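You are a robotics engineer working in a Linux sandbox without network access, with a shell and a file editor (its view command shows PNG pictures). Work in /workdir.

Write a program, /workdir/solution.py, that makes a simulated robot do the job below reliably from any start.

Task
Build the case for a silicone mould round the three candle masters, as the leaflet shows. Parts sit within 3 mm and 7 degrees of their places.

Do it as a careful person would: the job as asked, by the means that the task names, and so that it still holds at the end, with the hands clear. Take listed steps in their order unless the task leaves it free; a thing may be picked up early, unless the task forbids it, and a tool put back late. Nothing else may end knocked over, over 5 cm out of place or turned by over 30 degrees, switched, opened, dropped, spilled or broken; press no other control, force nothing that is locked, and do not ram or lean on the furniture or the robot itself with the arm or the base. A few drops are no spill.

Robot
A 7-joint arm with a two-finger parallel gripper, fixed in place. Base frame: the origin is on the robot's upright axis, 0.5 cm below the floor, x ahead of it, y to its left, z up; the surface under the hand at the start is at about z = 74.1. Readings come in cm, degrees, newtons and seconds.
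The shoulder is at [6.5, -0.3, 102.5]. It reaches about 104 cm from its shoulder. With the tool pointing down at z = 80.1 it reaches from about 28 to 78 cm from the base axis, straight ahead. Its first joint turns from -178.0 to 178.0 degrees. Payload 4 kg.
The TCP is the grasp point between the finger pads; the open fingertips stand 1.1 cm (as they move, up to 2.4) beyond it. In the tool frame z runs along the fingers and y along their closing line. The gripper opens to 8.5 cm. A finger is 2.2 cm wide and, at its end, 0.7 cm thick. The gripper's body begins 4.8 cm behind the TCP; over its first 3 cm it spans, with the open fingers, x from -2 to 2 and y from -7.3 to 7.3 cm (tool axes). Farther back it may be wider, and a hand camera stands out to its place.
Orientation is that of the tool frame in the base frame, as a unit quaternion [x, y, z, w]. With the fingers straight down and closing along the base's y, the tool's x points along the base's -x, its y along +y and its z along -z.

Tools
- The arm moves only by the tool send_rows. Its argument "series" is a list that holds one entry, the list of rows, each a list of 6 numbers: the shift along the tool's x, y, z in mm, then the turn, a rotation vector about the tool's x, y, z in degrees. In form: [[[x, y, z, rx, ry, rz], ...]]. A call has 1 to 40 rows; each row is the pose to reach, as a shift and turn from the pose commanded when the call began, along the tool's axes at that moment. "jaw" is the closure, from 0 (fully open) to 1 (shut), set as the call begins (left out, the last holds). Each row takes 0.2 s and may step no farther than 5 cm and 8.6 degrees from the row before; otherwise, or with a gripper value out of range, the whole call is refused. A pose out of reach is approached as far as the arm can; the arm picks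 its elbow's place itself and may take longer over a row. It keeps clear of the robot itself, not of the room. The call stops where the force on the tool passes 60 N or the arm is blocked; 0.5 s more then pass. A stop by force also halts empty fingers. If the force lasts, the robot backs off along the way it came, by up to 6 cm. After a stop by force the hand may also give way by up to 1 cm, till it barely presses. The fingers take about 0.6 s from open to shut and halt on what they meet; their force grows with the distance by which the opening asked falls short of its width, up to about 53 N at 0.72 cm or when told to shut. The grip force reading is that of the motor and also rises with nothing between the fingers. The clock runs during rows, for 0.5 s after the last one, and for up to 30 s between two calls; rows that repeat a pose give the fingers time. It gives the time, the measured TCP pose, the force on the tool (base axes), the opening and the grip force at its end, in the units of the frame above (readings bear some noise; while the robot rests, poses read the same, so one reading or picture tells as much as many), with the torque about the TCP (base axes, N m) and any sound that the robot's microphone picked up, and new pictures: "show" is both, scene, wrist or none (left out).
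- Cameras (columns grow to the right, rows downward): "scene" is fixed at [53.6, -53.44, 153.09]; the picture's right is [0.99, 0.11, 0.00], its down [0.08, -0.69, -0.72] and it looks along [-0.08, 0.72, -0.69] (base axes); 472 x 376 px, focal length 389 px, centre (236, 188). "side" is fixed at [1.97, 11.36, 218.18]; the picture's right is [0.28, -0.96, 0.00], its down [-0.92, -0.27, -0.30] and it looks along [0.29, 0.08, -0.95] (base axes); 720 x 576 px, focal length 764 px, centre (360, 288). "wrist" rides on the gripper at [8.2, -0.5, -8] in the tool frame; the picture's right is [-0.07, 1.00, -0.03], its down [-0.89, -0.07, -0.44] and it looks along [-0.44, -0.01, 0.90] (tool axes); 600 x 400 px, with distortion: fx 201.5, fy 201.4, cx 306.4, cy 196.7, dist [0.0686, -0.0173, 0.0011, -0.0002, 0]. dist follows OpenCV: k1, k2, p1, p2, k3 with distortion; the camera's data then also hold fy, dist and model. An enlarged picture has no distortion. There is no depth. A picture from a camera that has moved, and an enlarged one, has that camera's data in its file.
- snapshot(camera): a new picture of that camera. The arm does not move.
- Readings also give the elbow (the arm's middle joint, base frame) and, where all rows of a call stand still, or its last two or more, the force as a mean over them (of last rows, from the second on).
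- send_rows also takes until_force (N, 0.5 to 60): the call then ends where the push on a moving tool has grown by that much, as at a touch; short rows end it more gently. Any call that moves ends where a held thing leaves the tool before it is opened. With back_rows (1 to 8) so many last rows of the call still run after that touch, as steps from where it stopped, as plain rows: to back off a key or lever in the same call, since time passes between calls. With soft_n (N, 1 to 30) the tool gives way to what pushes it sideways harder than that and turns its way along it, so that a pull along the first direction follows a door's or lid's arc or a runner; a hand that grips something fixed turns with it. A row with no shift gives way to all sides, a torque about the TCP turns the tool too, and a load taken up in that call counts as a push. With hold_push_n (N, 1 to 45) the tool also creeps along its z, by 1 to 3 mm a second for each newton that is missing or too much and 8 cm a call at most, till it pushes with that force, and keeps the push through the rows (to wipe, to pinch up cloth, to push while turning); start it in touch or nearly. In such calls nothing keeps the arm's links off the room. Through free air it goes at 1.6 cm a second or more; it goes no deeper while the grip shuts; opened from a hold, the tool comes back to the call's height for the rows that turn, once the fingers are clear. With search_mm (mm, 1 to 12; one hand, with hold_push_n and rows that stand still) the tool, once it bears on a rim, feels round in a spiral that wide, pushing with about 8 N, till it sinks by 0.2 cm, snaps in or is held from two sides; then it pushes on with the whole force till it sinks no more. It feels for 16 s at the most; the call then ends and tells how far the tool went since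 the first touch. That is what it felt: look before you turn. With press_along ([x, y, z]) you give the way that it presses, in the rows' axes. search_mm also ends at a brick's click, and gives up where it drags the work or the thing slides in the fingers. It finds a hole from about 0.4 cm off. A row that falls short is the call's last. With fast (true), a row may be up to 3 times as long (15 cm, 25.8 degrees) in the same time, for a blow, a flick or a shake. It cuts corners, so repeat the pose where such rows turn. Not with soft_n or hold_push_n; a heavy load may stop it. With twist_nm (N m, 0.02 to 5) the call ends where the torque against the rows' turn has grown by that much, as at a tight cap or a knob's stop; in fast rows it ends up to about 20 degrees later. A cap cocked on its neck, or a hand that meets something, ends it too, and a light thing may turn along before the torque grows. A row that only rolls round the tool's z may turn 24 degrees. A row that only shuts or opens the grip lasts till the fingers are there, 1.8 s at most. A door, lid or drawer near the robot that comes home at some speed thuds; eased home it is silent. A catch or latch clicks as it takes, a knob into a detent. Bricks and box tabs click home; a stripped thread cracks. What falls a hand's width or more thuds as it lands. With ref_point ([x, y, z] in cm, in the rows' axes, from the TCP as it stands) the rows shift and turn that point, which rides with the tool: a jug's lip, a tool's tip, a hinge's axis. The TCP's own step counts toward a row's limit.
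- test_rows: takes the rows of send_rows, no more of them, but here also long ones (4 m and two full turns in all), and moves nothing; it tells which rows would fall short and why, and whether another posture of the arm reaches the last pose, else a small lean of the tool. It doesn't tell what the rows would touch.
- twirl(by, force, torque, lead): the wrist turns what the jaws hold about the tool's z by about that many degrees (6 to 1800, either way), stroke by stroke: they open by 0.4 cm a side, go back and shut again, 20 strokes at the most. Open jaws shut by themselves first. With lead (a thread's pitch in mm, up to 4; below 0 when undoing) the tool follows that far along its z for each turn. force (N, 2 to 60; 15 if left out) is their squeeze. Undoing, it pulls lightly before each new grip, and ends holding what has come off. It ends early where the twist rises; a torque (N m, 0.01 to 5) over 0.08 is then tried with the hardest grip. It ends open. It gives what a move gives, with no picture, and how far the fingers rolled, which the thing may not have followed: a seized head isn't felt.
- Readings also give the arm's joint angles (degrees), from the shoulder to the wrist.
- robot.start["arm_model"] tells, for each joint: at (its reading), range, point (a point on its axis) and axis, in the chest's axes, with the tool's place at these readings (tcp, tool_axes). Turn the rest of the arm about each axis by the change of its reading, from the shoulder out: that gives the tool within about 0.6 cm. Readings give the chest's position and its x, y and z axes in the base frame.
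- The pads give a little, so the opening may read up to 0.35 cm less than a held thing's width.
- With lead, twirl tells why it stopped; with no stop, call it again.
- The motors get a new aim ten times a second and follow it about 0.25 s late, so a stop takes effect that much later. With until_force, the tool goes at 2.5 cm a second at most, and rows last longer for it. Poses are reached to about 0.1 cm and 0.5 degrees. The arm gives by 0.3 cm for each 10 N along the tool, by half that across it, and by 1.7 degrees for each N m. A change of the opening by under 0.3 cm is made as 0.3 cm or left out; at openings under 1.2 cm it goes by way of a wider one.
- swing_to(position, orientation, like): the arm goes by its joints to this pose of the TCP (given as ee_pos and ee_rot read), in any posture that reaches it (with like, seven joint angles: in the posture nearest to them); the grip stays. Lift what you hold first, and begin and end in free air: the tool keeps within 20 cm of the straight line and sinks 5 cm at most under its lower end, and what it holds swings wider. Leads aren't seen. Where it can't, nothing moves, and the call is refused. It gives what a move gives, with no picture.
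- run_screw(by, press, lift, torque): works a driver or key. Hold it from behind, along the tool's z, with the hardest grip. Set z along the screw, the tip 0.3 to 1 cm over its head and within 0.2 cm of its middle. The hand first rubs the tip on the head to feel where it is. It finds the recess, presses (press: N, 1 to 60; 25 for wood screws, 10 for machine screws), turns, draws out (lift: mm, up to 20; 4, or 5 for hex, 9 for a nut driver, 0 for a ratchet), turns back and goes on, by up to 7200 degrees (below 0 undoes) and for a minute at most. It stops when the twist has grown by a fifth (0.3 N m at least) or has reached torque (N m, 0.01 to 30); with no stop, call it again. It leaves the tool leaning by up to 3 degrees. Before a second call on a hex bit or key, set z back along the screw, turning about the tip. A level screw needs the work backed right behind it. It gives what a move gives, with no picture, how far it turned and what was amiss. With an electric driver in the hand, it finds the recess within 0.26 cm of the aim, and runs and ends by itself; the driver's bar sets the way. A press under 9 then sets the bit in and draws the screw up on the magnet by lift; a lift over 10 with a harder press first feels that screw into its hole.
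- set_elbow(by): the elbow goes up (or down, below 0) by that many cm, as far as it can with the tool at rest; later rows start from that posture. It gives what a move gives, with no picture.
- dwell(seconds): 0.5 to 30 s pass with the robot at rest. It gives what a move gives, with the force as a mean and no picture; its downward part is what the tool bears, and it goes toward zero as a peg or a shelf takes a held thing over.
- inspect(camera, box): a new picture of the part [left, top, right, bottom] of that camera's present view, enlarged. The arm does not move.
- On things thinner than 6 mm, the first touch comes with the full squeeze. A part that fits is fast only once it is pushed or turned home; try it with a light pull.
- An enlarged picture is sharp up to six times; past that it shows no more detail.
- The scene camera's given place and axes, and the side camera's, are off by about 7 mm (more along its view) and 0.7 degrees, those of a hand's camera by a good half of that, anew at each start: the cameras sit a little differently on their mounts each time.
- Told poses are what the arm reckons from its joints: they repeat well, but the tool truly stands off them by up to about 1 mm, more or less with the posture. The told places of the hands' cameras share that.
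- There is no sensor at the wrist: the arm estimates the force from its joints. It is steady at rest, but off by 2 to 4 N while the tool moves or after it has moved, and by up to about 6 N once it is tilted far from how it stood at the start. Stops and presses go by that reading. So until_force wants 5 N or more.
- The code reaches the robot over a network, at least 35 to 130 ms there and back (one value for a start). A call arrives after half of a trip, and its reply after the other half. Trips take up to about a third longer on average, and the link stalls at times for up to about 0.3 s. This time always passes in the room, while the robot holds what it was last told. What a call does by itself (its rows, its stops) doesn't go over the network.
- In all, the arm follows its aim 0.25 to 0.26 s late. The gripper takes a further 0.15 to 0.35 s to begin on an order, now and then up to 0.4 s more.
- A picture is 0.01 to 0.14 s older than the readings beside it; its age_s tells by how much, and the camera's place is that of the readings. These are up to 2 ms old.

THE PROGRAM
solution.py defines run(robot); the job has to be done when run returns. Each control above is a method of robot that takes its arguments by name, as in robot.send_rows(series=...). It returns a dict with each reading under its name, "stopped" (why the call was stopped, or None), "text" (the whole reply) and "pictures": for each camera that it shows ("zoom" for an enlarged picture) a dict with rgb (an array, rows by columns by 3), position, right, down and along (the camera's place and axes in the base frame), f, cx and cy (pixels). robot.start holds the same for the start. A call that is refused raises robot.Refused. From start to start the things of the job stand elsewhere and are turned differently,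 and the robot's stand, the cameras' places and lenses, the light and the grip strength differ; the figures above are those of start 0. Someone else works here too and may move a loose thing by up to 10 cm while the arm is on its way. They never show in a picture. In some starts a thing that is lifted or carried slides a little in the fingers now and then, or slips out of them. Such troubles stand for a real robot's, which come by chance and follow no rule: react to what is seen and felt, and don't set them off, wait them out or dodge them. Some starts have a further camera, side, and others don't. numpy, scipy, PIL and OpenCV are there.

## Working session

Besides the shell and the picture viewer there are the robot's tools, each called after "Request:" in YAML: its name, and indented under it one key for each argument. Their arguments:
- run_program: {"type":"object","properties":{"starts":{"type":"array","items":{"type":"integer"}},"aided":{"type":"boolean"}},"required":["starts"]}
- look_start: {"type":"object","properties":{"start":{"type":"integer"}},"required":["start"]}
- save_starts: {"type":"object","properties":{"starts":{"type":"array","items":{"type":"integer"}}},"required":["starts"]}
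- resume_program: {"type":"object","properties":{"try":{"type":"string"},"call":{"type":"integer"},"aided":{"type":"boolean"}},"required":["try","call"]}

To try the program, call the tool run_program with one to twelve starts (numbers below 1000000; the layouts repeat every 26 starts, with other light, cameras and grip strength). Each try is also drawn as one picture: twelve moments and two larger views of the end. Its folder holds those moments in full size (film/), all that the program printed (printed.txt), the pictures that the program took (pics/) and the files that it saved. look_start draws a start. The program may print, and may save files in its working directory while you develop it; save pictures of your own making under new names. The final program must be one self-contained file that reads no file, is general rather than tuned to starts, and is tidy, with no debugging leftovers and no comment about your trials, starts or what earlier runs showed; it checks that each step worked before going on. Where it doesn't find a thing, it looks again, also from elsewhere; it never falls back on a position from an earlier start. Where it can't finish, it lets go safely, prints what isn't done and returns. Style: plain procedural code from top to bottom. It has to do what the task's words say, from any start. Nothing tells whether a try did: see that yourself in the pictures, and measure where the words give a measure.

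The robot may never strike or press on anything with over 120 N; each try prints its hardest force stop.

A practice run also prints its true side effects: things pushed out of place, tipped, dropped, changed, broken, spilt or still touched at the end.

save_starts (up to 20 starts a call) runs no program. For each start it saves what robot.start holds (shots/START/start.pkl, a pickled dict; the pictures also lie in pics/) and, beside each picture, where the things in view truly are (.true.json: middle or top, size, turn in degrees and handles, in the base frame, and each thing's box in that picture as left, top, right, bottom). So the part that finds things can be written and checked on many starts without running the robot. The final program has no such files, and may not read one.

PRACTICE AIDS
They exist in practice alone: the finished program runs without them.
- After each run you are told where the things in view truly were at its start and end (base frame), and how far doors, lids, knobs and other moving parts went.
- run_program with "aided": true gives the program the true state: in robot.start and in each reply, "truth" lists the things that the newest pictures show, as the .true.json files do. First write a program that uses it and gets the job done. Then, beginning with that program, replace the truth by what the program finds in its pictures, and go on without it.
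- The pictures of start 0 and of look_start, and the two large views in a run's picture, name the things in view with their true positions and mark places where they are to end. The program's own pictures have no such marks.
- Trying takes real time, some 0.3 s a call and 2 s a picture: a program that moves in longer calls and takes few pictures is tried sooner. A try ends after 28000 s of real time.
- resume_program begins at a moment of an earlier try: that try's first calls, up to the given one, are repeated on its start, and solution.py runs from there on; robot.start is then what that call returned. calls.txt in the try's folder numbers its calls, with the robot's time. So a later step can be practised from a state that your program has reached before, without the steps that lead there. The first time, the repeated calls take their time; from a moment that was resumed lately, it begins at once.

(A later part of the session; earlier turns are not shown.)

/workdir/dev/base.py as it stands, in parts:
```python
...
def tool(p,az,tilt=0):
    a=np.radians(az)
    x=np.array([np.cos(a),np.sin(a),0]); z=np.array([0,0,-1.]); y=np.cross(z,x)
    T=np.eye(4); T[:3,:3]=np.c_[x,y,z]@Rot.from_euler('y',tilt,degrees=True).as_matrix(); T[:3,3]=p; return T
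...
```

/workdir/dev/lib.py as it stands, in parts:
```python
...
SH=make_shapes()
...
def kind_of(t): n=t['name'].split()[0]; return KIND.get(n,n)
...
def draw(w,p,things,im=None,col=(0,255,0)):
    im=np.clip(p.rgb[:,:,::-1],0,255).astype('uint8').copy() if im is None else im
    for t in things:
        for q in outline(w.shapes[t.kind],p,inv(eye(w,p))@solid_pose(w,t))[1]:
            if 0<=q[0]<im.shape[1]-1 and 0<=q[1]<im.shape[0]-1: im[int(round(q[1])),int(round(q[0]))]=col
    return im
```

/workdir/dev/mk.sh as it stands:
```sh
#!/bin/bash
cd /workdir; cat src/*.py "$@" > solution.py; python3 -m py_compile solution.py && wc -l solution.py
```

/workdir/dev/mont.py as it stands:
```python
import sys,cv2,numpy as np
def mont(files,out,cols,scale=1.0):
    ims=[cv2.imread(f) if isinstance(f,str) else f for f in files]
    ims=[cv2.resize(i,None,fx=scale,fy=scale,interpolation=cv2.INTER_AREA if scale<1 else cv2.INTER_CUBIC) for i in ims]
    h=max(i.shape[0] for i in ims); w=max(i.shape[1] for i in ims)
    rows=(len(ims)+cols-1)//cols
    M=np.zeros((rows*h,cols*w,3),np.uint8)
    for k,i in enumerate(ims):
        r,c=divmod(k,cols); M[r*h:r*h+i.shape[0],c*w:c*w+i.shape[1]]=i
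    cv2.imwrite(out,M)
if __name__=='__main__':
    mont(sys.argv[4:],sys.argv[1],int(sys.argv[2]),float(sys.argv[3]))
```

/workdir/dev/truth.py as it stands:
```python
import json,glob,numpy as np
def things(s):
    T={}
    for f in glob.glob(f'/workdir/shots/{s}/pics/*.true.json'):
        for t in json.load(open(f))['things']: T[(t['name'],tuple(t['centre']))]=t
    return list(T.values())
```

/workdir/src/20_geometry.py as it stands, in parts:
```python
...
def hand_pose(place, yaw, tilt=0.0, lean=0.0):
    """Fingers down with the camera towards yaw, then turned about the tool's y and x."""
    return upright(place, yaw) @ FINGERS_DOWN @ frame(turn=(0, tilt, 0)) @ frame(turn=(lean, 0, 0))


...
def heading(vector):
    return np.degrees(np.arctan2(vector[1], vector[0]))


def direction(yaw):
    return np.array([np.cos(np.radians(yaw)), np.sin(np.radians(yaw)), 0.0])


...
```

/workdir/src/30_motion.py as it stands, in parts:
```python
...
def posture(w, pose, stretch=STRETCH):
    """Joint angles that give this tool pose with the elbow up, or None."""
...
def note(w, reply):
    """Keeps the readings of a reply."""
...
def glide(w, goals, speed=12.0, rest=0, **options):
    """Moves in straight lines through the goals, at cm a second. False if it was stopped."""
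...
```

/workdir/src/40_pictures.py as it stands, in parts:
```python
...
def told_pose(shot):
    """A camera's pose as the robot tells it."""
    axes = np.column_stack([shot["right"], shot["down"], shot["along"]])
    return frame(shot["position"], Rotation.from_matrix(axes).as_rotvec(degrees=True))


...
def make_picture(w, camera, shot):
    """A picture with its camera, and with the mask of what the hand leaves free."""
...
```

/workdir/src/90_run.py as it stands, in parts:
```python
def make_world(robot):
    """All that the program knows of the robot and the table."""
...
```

Request:
run_program:
  starts: [0,4]
  aided: true

```text
start 0: the program ran to its end; ended at 84 s after 51 calls; force stops 0; side effects: none; picture: runs/010_start0/film.png
truly, at the start (base frame, cm): mould case plate middle [61.6, 24.3, 75.3], turned -54.0 degrees; corner post middle [56.6, 1.8, 78.5], turned -69.0 degrees; corner post middle [53.9, -4.7, 78.5], turned -68.0 degrees; corner post middle [61.7, -5.2, 78.5], turned -74.0 degrees; corner post middle [61.7, -17.0, 78.5], turned -42.0 degrees; bubble candle master middle [42.5, 21.5, 76.7], turned 72.0 degrees; fluted candle master middle [14.5, 56.3, 76.8], turned -39.0 degrees; stepped candle master middle [44.5, 37.0, 76.7], turned -37.0 degrees; long wall panel middle [43.4, 59.7, 78.0], turned 111.0 degrees; short wall panel middle [39.1, 58.0, 78.0], turned 111.0 degrees; tie bar middle [27.7, 37.9, 74.9], turned -113.0 degrees; long wall panel middle [74.5, -1.2, 78.0], turned 126.0 degrees; short wall panel middle [70.8, -3.9, 78.0], turned 126.0 degrees; tie bar middle [80.3, 8.3, 74.9], turned 62.0 degrees; panel block middle [41.3, 58.9, 75.1], turned -69.0 degrees
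truly, at the end (base frame, cm): mould case plate middle [61.6, 24.3, 75.3], turned -54.0 degrees; corner post middle [56.6, 1.8, 78.5], turned -69.0 degrees; corner post middle [53.9, -4.7, 78.5], turned -68.0 degrees; corner post middle [61.7, -5.2, 78.5], turned -74.0 degrees; corner post middle [61.7, -17.0, 78.5], turned -42.0 degrees; bubble candle master middle [42.5, 21.5, 76.7], turned 72.0 degrees; fluted candle master middle [14.5, 56.3, 76.8], turned -39.0 degrees; stepped candle master middle [44.5, 37.0, 76.7], turned -37.0 degrees; long wall panel middle [43.4, 59.7, 78.0], turned 111.0 degrees; short wall panel middle [39.1, 58.0, 78.0], turned 111.0 degrees; tie bar middle [27.7, 37.9, 74.9], turned -113.0 degrees; long wall panel middle [74.5, -1.2, 78.0], turned 126.0 degrees; short wall panel middle [70.8, -3.9, 78.0], turned 126.0 degrees; tie bar middle [80.3, 8.3, 74.9], turned 62.0 degrees; panel block middle [72.6, -2.6, 75.1], turned -54.0 degrees
touch True -0.11 True True 55.1 76.2 [61.62 24.39 74.03] [1.051 1.043] 17 8 ['bubble', 'fluted', 'stepped'] [1. 0. 0. 0. 0. 0. 0. 1. 1. 0.]

start 4: the program ran to its end; ended at 135 s after 95 calls; force stops 0; side effects: none; picture: runs/010_start4/film.png
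truly, at the start (base frame, cm): mould case plate middle [45.6, 44.8, 76.4], turned 140.0 degrees; corner post middle [48.0, 24.7, 79.3], turned -44.0 degrees; corner post middle [59.1, 20.2, 79.3], turned -27.0 degrees; corner post middle [66.2, 17.2, 79.3], turned -65.0 degrees; corner post middle [79.9, 11.8, 79.3], turned -21.0 degrees; bubble candle master middle [41.2, 75.9, 77.7], turned 138.0 degrees; fluted candle master middle [22.2, 45.7, 77.7], turned -6.0 degrees; stepped candle master middle [8.9, 53.0, 77.7], turned -122.0 degrees; long wall panel middle [22.1, 69.2, 78.9], turned 134.0 degrees; short wall panel middle [18.5, 65.7, 78.9], turned 134.0 degrees; tie bar middle [1.4, 60.5, 76.0], turned -21.0 degrees; long wall panel middle [72.4, 30.7, 78.9], turned 123.0 degrees; short wall panel middle [68.2, 28.0, 78.9], turned 123.0 degrees; tie bar middle [48.2, 19.3, 76.0], turned 49.0 degrees; panel block middle [70.3, 29.4, 76.2], turned -57.0 degrees
truly, at the end (base frame, cm): mould case plate middle [45.6, 44.8, 76.4], turned 140.0 degrees; corner post middle [48.0, 24.7, 79.3], turned -44.0 degrees; corner post middle [59.1, 20.2, 79.3], turned -27.0 degrees; corner post middle [66.2, 17.2, 79.3], turned -65.0 degrees; corner post middle [79.9, 11.8, 79.3], turned -21.0 degrees; bubble candle master middle [41.2, 75.9, 77.7], turned 138.0 degrees; fluted candle master middle [22.2, 45.7, 77.7], turned -6.0 degrees; stepped candle master middle [8.9, 53.0, 77.7], turned -122.0 degrees; long wall panel middle [22.1, 69.2, 78.9], turned 134.0 degrees; short wall panel middle [18.5, 65.7, 78.9], turned 134.0 degrees; tie bar middle [1.4, 60.5, 76.0], turned -21.0 degrees; long wall panel middle [72.4, 30.7, 78.9], turned 123.0 degrees; short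 wall panel middle [68.2, 28.0, 78.9], turned 123.0 degrees; tie bar middle [48.2, 19.3, 76.0], turned 49.0 degrees
touch True -0.06 REFUSED swing_to it found no way there; nothing moved
REFUSED swing_to it found no way there; nothing moved
REFUSED swing_to it found no way there; nothing moved
REFUSED swing_to it found no way there; nothing moved
REFUSED swing_to it found no way there; nothing moved
REFUSED swing_to it found no way there; nothing moved
REFUSED swing_to it found no way there; nothing moved
REFUSED swing_to it found no way there; nothing moved
REFUSED swing_to it found no way there; nothing moved
REFUSED swing_to it found no way there; nothing moved
REFUSED swing_to it found no way there; nothing moved
REFUSED swing_to it found no way there; nothing moved
REFUSED swing_to it found no way there; nothing moved
REFUSED swing_to it found no way there; nothing moved
True False 55.9 131.2 [45.51 44.77 75.16] [1.141 0.979] 15 22 None [1. 1. 1. 1. 1. 1. 1. 1.]
```

```bash
cd /workdir && cat >> dev/lib.py <<'E'
def load(d,upto=None):
    """pictures of a run, without running it: list of (call index, camera, shot, tool reply)"""
    d=d if '/' in d else '/workdir/runs/'+d
    start,log=pickle.load(open(d+'/log.pkl','rb')); files=sorted(glob.glob(d+'/pics/*_zoom.png'),key=lambda f:int(f.split('/')[-1].split('_')[0]))
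    w=SimpleNamespace(**pickle.load(open(d+'/w.pkl','rb'))); w.shapes=SH; w.held=None
    out=[];last=start;j=0
    for i,(n,k,r) in enumerate(log):
        if isinstance(r,str): continue
        if n=='inspect': out.append((i,k['camera'],r['pictures']['zoom'],files[j] if j<len(files) else None,last)); j+=1
        elif 'ee_pos' in r: last=r
    def pic(j):
        i,c,shot,f,last=out[j]; note(w,last); raw=cv2.imread(f)[:,:,::-1]
        p=make_picture(w,c,{**shot,'rgb':raw}); p.raw=raw; p.tool=w.tool; p.gap=w.gap; p.call=i; return p
    return w,pic,out,log
E
cat > dev/t1.py <<'E'
from lib import *
w,pic,out,log=load('010_start4')
last=None
for n,k,r in log:
    if isinstance(r,str): print('REF',np.array(last['joint angles']).round(),np.array(k['like']).round())
    elif 'joint angles' in r: last=r
print([(t.kind,t.pose[:2,3].round(1).tolist()) for t in w.things], w.ahead,w.shoulder)
P=[pic(j) for j in range(len(out)) if out[j][1]=='wrist'][-22:]
mont([draw(w,p,w.things) for p in P[:6]],'pics/m1.png',3,.8)
E
python3 dev/t1.py
```

```text
REF [51. 45. -3. 60.  2. 75. 88.] [ 97.  24.   0.  75.  -0.  70. -90.]
REF [74. 34. -1. 67.  0. 73. -0.] [ 97.  24.   0.  75.  -0.  70. -90.]
REF [ 86.  29.  -0.  71.   0.  72. -45.] [ 97.  24.   0.  75.  -0.  70. -90.]
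REF [ 91.  26.  -0.  72.   0.  72. -67.] [ 97.  24.   0.  75.  -0.  70. -90.]
REF [90. 23. -4. 72.  2. 74. 89.] [107.  23.   0.  71.  -0.  74.  90.]
REF [90. 23. -4. 72.  2. 74. 89.] [122.  23.   0.  71.   0.  74.  90.]
REF [90. 23. -4. 72.  2. 74. 89.] [ 117.   23.    0.   80.    9.   65. -128.]
REF [90. 23. -4. 72.  2. 74. 89.] [105.  23.   0.  76.   5.  69. -19.]
REF [90. 23. -4. 72.  2. 74. 89.] [99. 23.  0. 74.  2. 72. 35.]
REF [95. 23.  0. 73.  1. 73. 63.] [99. 23.  0. 74.  2. 72. 35.]
REF [95. 23.  0. 73.  1. 73. 63.] [ 105.   23.    0.   80.    9.   65. -128.]
REF [95. 23.  0. 73.  1. 73. 63.] [100.  23.   0.  76.   5.  69. -32.]
REF [95. 23.  0. 73.  1. 73. 63.] [98. 23.  0. 74.  3. 71. 15.]
REF [95. 23.  0. 73.  1. 73. 63.] [96. 23.  0. 73.  2. 72. 39.]
[('plate', [45.5, 44.8]), ('leaflet', [70.4, 55.6]), ('bubble', [41.2, 76.0]), ('fluted', [22.1, 45.7]), ('stepped', [8.8, 53.1]), ('post', [79.8, 11.8]), ('post', [66.2, 17.2]), ('post', [59.1, 20.2]), ('post', [48.0, 24.7]), ('long', [72.3, 30.8]), ('short', [68.1, 28.0]), ('block', [70.2, 29.4]), ('long', [22.0, 69.1]), ('short', [18.4, 65.7]), ('block', [20.2, 67.4])] 57.346593808716456 [  6.01  -0.01 102.49]
```

View /workdir/pics/m1.png

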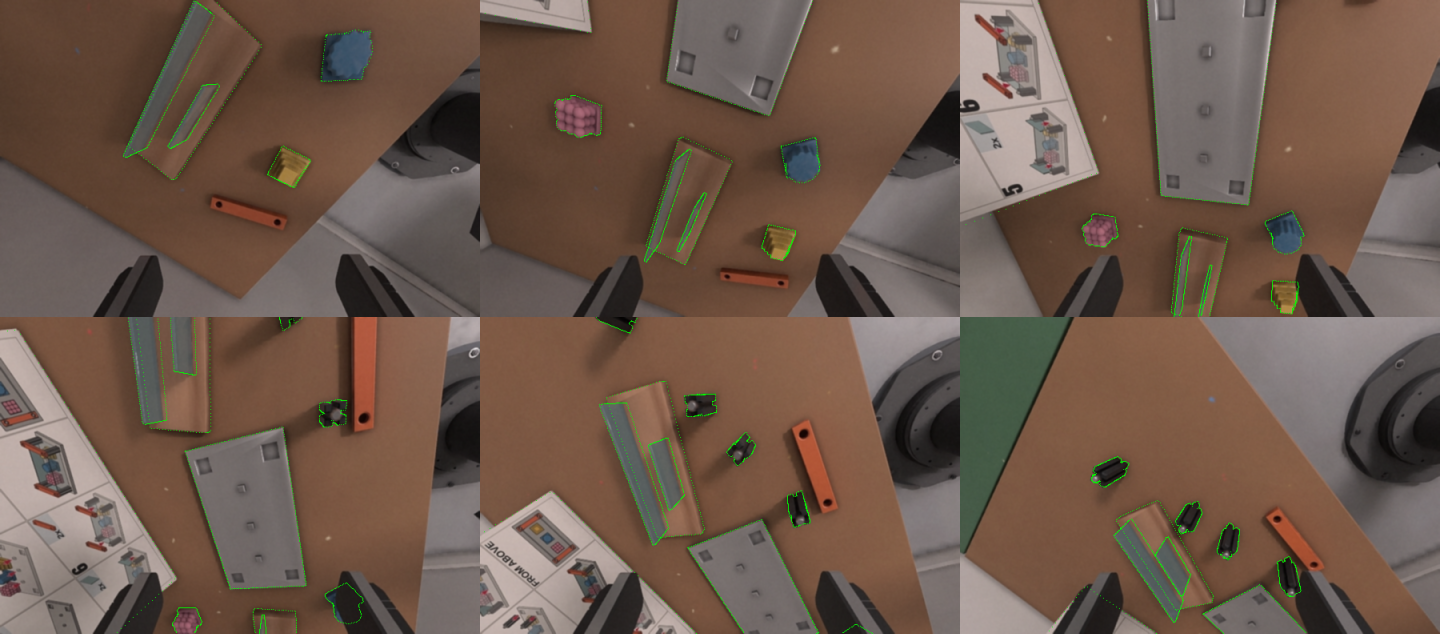

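```bash
cd /workdir && ls runs/010_start4/film shots/4/pics; python3 dev/mont.py pics/m1.png 3 0.8 $(ls runs/010_start4/film/*.png | sed -n '7p;13,14p') shots/4/pics/000_s*.png
```

```text
runs/010_start4/film:
00_0s.png
01_18s.png
02_25s.png
03_39s.png
04_52s.png
05_61s.png
06_72s.png
07_79s.png
08_102s.png
09_119s.png
10_127s.png
11_135s.png

shots/4/pics:
000_scene.json
000_scene.png
000_scene.true.json
000_side.json
000_side.png
000_side.true.json
000_wrist.json
000_wrist.png
000_wrist.true.json
```

View /workdir/pics/m1.png

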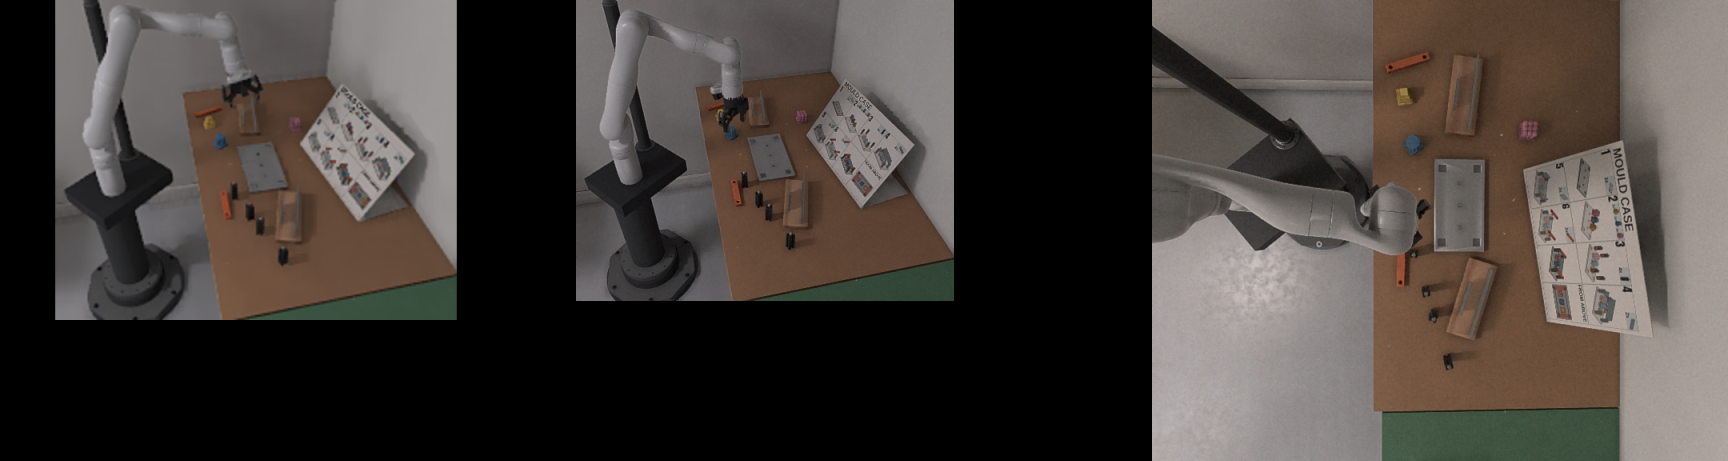

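```bash
cd /workdir && cat > dev/t2.py <<'E'
from lib import *
from truth import things
import json
print([int(max(heading(np.array(t['centre'])-(6,0,0)) for t in things(k))) for k in range(26)])
print([int(min(heading(np.array(t['centre'])-(6,0,0)) for t in things(k))) for k in range(26)])
for k in list(range(28))+[52]:
    st=pickle.load(open(f'shots/{k}/start.pkl','rb')); c='side' if 'side' in st['pictures'] else 'scene'
    rgb=st['pictures'][c]['rgb'].astype(np.float32); T=json.load(open(f'shots/{k}/pics/000_{c}.true.json'))['things']
    def col(t,r=1):
        l,u,rr,b=t['box']; x,y=(l+rr)//2,(u+b)//2; return np.median(rgb[y-r:y+r+1,x-r:x+r+1].reshape(-1,3),0)
    pl=[t for t in T if 'plate' in t['name']]
    if not pl: continue
    l,u,r,b=pl[0]['box']; g=col(pl[0],12); 
    def hs(c): 
        h,s,v=cv2.cvtColor((c/g).astype(np.float32)[None,None],cv2.COLOR_RGB2HSV)[0,0]; return '%4d %.2f %.1f'%((h+60)%360-60,s,v)
    tab=np.median([rgb[u+2,l+2],rgb[u+2,r-2],rgb[b-2,l+2],rgb[b-2,r-2]],0)
    print('%2d'%k,c[:2],'table',hs(tab),*[' |'+kind[:2]+hs(col(t)) for kind in('tie','stepped','bubble','fluted') for t in [t for t in T if kind_of(t)==kind][-1:]])
E
python3 dev/t2.py
```

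```text
[81, 77, 75, 75, 94, 74, 113, 76, 75, 75, 81, 99, 96, 75, 91, 96, 81, 96, 94, 71, 75, 90, 80, 61, 72, 52]
[-16, 2, -4, -8, 9, -19, 6, 4, -12, -10, -7, 0, 19, -8, 20, 15, 7, 8, 21, -28, 4, 7, -5, -33, -8, -30]
 0 si table   26 0.43 0.8  |ti  21 0.79 1.4  |st  45 0.74 1.2  |bu -11 0.39 1.1  |fl 212 0.49 1.1
 1 si table   28 0.35 0.9  |ti  18 0.77 1.7  |st  43 0.70 1.2  |bu -18 0.32 1.5  |fl 208 0.55 1.0
 2 si table   33 0.42 0.6  |ti  29 0.95 1.6  |st  50 0.74 1.1  |bu   3 0.41 1.4  |fl 220 0.51 1.5
 3 si table   20 0.36 0.7  |ti  28 0.84 1.5  |st  49 0.75 1.1  |bu  -2 0.39 0.8  |fl 218 0.51 1.2
 4 si table   28 0.04 1.1  |ti  16 0.63 1.5  |st  40 0.53 1.3  |bu -15 0.35 0.9  |fl 210 0.44 1.0
 5 si table   28 0.33 1.1  |ti  29 0.89 1.7  |st  54 0.67 1.6  |bu   4 0.41 1.4  |fl 217 0.55 1.1Traceback (most recent call last):
  File "/workdir/dev/t2.py", line 17, in <module>
    print('%2d'%k,c[:2],'table',hs(tab),*[' |'+kind[:2]+hs(col(t)) for kind in('tie','stepped','bubble','fluted') for t in [t for t in T if kind_of(t)==kind][-1:]])
                                                           ~~~^^^
  File "/workdir/dev/t2.py", line 10, in col
    l,u,rr,b=t['box']; x,y=(l+rr)//2,(u+b)//2; return np.median(rgb[y-r:y+r+1,x-r:x+r+1].reshape(-1,3),0)
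             ~^^^^^^^
KeyError: 'box'
```

```bash
cd /workdir && sed -i "s/^    def col(t,r=1):/    T=[t for t in T if 'box' in t]\n    def col(t,r=1):/" dev/t2.py && python3 dev/t2.py | tail -23; python3 dev/mont.py pics/m1.png 4 0.8 shots/{6,11,12,15}/pics/000_scene.png; python3 -c "
import sys; sys.path.insert(0,'dev')
from truth import *
import numpy as np
for k in (6,11): print([(t['name'][:6],t['centre'][:2]) for t in things(k) if t['centre'][0]<12])"
```

```text
 6 si table   36 0.35 0.8  |ti  17 0.76 1.7  |bu -16 0.37 1.3  |fl 208 0.53 1.0
 7 si table    0 0.22 0.7  |ti  28 0.80 1.4  |st  50 0.56 1.2  |bu   3 0.32 1.2  |fl 217 0.46 1.2
 8 si table   34 0.41 0.8  |ti  25 0.84 1.7  |st  46 0.68 1.3  |bu  -3 0.36 1.0  |fl 216 0.51 1.2
 9 si table   40 0.18 0.9  |ti  25 0.78 1.5  |st  46 0.76 1.0  |bu  -6 0.33 1.1  |fl 214 0.47 1.1
10 si table   39 0.43 0.8  |ti  25 0.88 1.6  |st  47 0.77 1.0  |bu  -5 0.49 0.8  |fl 214 0.53 1.3
11 si table   20 0.37 1.0  |ti  31 0.89 1.3  |st  50 0.74 0.9  |bu   8 0.41 0.9  |fl 220 0.49 1.2
12 si table   25 0.31 0.8  |ti  23 0.75 1.5  |st  45 0.75 0.9  |bu  -7 0.37 0.9  |fl 213 0.49 0.9
13 si table    9 0.28 0.9  |ti  14 0.67 1.7  |st  39 0.65 1.2  |bu -17 0.32 1.4  |fl 205 0.48 1.1
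14 si table   32 0.55 1.0  |ti  26 0.89 1.5  |st  47 0.86 1.0  |bu  -4 0.37 1.6  |fl 217 0.54 1.4
15 si table   32 0.38 0.8  |ti  22 0.85 1.7  |st  46 0.74 1.6  |bu -10 0.38 1.2  |fl 212 0.59 1.2
16 si table   38 0.38 0.8  |ti  25 0.84 1.5  |st  46 0.73 1.2  |bu  -2 0.38 1.0  |fl 219 0.55 1.0
17 si table   30 0.21 0.9  |ti  25 0.76 1.4  |st  47 0.61 1.3  |bu   0 0.37 0.9  |fl 216 0.49 0.8
18 si table   16 0.34 0.9  |ti  23 0.81 1.5  |st  45 0.73 1.1  |bu  -7 0.37 1.1  |fl 211 0.51 0.9
19 si table   19 0.35 0.9  |ti  21 0.72 1.6  |st  45 0.67 1.1  |bu  -9 0.33 1.2  |fl 211 0.50 1.2
20 si table   22 0.41 0.9  |ti  22 0.78 1.5  |st  46 0.63 1.5  |bu  -7 0.38 1.0  |fl 212 0.52 1.2
21 si table   22 0.29 0.9  |ti  25 0.78 1.4  |st  48 0.62 1.2  |bu  -2 0.37 1.2  |fl 212 0.50 1.1
22 si table   30 0.44 1.0  |ti  18 0.84 1.6  |st  43 0.77 1.1  |bu -15 0.46 1.1  |fl 207 0.57 0.9
23 si table   31 0.14 1.0  |ti  20 0.78 1.3  |st  45 0.69 1.2  |bu -10 0.39 0.9  |fl 211 0.53 1.0
24 si table   21 0.46 0.9  |ti  27 0.85 1.6  |st  48 0.67 1.2  |bu  -3 0.34 1.4  |fl 218 0.50 1.4
25 si table   30 0.50 1.0  |ti  16 0.76 1.5  |st  42 0.70 1.3  |bu -16 0.36 1.6  |fl 205 0.54 1.0
26 si table   33 0.39 0.9  |ti  25 0.88 1.4  |st  28 0.29 0.4  |bu  -3 0.45 1.0  |fl 215 0.54 1.1
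27 si table   13 0.42 0.9  |ti  18 0.77 1.6  |st  42 0.65 1.6  |bu -16 0.42 1.0  |fl 208 0.51 1.3
52 si table   15 0.35 0.9  |ti  26 0.75 1.4  |st  48 0.63 1.2  |bu   0 0.32 1.1  |fl 219 0.31 0.7
[('bubble', [5.6, 45.1]), ('fluted', [-0.7, 78.0]), ('steppe', [-18.8, 57.9]), ('long w', [3.4, 63.4]), ('short ', [-0.2, 60.0]), ('panel ', [1.6, 61.7])]
[('bubble', [6.2, 51.2]), ('short ', [10.8, 65.2]), ('tie ba', [-5.7, 67.2])]
```

View /workdir/pics/m1.png

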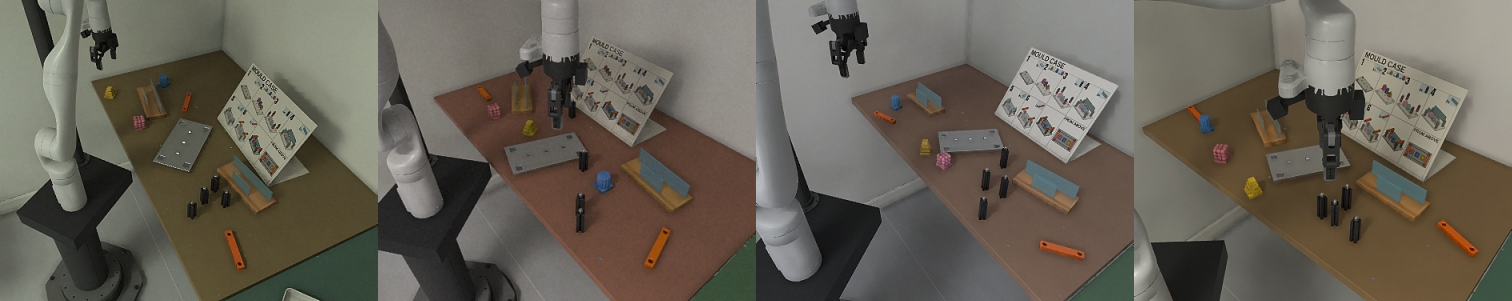

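```bash
cd /workdir && cat > dev/t2.py <<'E'
from lib import *
st=pickle.load(open('shots/4/start.pkl','rb'))
def ray(c,u,v):
    p=st['pictures'][c]; T=told_pose(p); return T[:3,3],T[:3,:3]@[(u-p['cx'])/p['f'],(v-p['cy'])/p['f'],1]
for c,u,v in(('side',172,169),('scene',(644-576)/.8,150/.8)):
    o,d=ray(c,u,v); print(o+d*(74.5-o[2])/d[2])
print(st['arm_model']['range'],st['text'][:600])
E
python3 dev/t2.py; cat > dev/h2.py <<'E'

def run(robot):
    w=make_world(robot); z=w.tool[2,3]-8
    def P(az,r=63,yaw=-90): return hand_pose((w.shoulder+r*direction(az))*(1,1,0)+(0,0,z),az+yaw)
    def sw(goal,**k):
        try:
            note(w,robot.swing_to(position=goal[:3,3].tolist(),orientation=Rotation.from_matrix(goal[:3,:3]).as_quat().tolist(),**k)); w.aim=goal; return w.reply['joint angles']
        except robot.Refused as e: return str(e)
    for r in (45,63,70):
        for az in (85,92,96,100,104,108,113):
            a=sw(P(az,r),like=posture(w,P(az,r),74).tolist()) if posture(w,P(az,r),73.4) is not None else 'far'
            print(r,az,a)
            if isinstance(a,str): break
    print(sw(P(85),like=posture(w,P(85)).tolist()))
    for az in (95,100,105,113):
        ok=glide(w,[P(az)]); print('glide',az,ok,w.reply['stopped'],w.reply['joint angles'],(w.tool-P(az))[:3,3].round(2),w.reply['elbow'])
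    print(w.reply['text'])
    print(sw(P(85),like=posture(w,P(85)).tolist()))
    print('free',sw(P(113)))
E
dev/mk.sh dev/h2.py
```

```text
[-4.76 17.5  74.5 ]
[-4.24 14.72 74.5 ]
[[-175.0, 175.0], [-126.0, 126.0], [-175.0, 175.0], [2.0, 145.0], [-175.0, 175.0], [-117.0, 117.0], [-175.0, 175.0]] time_s: 0.0
ee_pos: [40.4, 28.95, 100.79]
ee_rot: [0.0, 1.0, 0.0, 0.0]
force: [0.0, 0.0, 0.0]
torque: [0.0, 0.0, 0.0]
finger_gap: 8.53
gripper_force: 0.1
joint angles: [31.2, 21.8, -12.6, 87.0, 4.9, 71.7, 135.5]
elbow: [19.62, 7.57, 141.59]
chest position: [0.01, -0.01, 102.49]
chest axes: [[1.0, -0.0002, 0.0], [0.0002, 1.0, 0.0], [0.0, 0.0, 1.0]]
957 solution.py
```

Request:
run_program:
  starts: [6]
  aided: true

```text
start 6: the program ran to its end; ended at 31 s after 18 calls; force stops 0; side effects: none; picture: runs/011_start6/film.png
truly, at the start (base frame, cm): mould case plate middle [28.4, 43.4, 75.8], turned 95.0 degrees; corner post middle [49.1, 27.3, 78.6], turned -7.0 degrees; corner post middle [47.9, 20.4, 78.6], turned -47.0 degrees; corner post middle [55.2, 22.4, 78.6], turned -40.0 degrees; corner post middle [46.7, 12.9, 78.6], turned -8.0 degrees; bubble candle master middle [5.6, 45.1, 77.0], turned 134.0 degrees; fluted candle master middle [-0.7, 78.0, 77.1], turned 171.0 degrees; stepped candle master middle [-18.8, 57.9, 77.0], turned 11.0 degrees; long wall panel middle [3.4, 63.4, 78.2], turned 133.0 degrees; short wall panel middle [-0.2, 60.0, 78.2], turned 133.0 degrees; tie bar middle [16.6, 69.0, 75.4], turned -164.0 degrees; long wall panel middle [60.0, 35.5, 78.2], turned 149.0 degrees; short wall panel middle [57.4, 31.2, 78.2], turned 149.0 degrees; tie bar middle [64.7, 7.1, 75.4], turned 39.0 degrees; panel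 block middle [1.6, 61.7, 75.6], turned -47.0 degrees
truly, at the end (base frame, cm): mould case plate middle [28.4, 43.4, 75.8], turned 95.0 degrees; corner post middle [49.1, 27.3, 78.6], turned -7.0 degrees; corner post middle [47.9, 20.4, 78.6], turned -47.0 degrees; corner post middle [55.2, 22.4, 78.6], turned -40.0 degrees; corner post middle [46.7, 12.9, 78.6], turned -8.0 degrees; bubble candle master middle [5.6, 45.1, 77.0], turned 134.0 degrees; fluted candle master middle [-0.7, 78.0, 77.1], turned 171.0 degrees; stepped candle master middle [-18.8, 57.9, 77.0], turned 11.0 degrees; long wall panel middle [3.4, 63.4, 78.2], turned 133.0 degrees; short wall panel middle [-0.2, 60.0, 78.2], turned 133.0 degrees; tie bar middle [16.6, 69.0, 75.4], turned -164.0 degrees; long wall panel middle [60.0, 35.5, 78.2], turned 149.0 degrees; short wall panel middle [57.4, 31.2, 78.2], turned 149.0 degrees; tie bar middle [64.7, 7.1, 75.4], turned 39.0 degrees; panel block middle [1.6, 61.7, 75.6], turned -47.0 degrees
45 85 [85.0, 24.1, 0.3, 93.9, -0.3, 61.9, -89.4]
45 92 [90.3, 24.4, -2.4, 93.4, 1.1, 62.5, -90.9]
45 96 [96.2, 24.1, 0.4, 93.8, -0.1, 62.1, -89.9]
45 100 it found no way there; nothing moved
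63 85 [85.0, 49.4, 0.3, 47.5, -0.3, 83.5, -89.7]
63 92 [91.6, 49.2, -0.9, 47.7, 0.8, 83.2, -90.2]
63 96 [95.3, 49.2, -1.8, 47.8, 1.3, 83.1, -90.3]
63 100 [100.0, 49.2, -0.2, 47.9, 0.5, 82.9, -90.4]
63 104 [103.5, 49.1, -1.1, 48.0, 1.0, 82.9, -90.7]
63 108 [107.1, 49.0, -2.0, 48.2, 1.5, 82.8, -90.5]
63 113 it found no way there; nothing moved
70 85 far
[84.8, 49.3, -0.1, 47.5, 0.0, 83.3, -89.6]
glide 95 True None [94.2, 49.2, -1.9, 47.8, 1.6, 83.0, -90.6] [ 0.02  0.01 -0.01] [4.2, 31.81, 129.99]
glide 100 True None [98.8, 49.3, -2.9, 47.8, 2.2, 83.1, -90.8] [-0.    0.02 -0.02] [1.7, 31.58, 129.99]
glide 105 True None [103.5, 49.3, -3.8, 47.7, 2.9, 83.1, -91.5] [-0.08 -0.01  0.01] [-0.9, 31.1, 129.9]
glide 113 True None [111.1, 49.4, -5.2, 47.6, 4.2, 83.2, -92.1] [0.04 0.07 0.03] [-5.01, 30.01, 129.9]
time_s: 26.8
ee_pos: [-18.59, 58.05, 95.25]
ee_rot: [0.98, 0.198, 0.003, -0.001]
force: [0.5, 0.7, 0.2]
torque: [-0.17, 0.07, -0.02]
finger_gap: 8.51
gripper_force: 0.1
joint angles: [111.1, 49.4, -5.2, 47.6, 4.2, 83.2, -92.1]
elbow: [-5.01, 30.01, 129.9]
joints allow a turn about the tool's z of: [0.0, -290.0]
chest position: [-0.01, -0.01, 102.49]
chest axes: [[1.0, 0.0, 0.0], [0.0, 1.0, 0.0], [0.0, 0.0, 1.0]]
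[85.0, 49.1, 0.4, 48.1, -0.4, 82.9, -89.8]
free [108.2, 50.0, -12.9, 47.3, 9.8, 83.6, -94.6]
```

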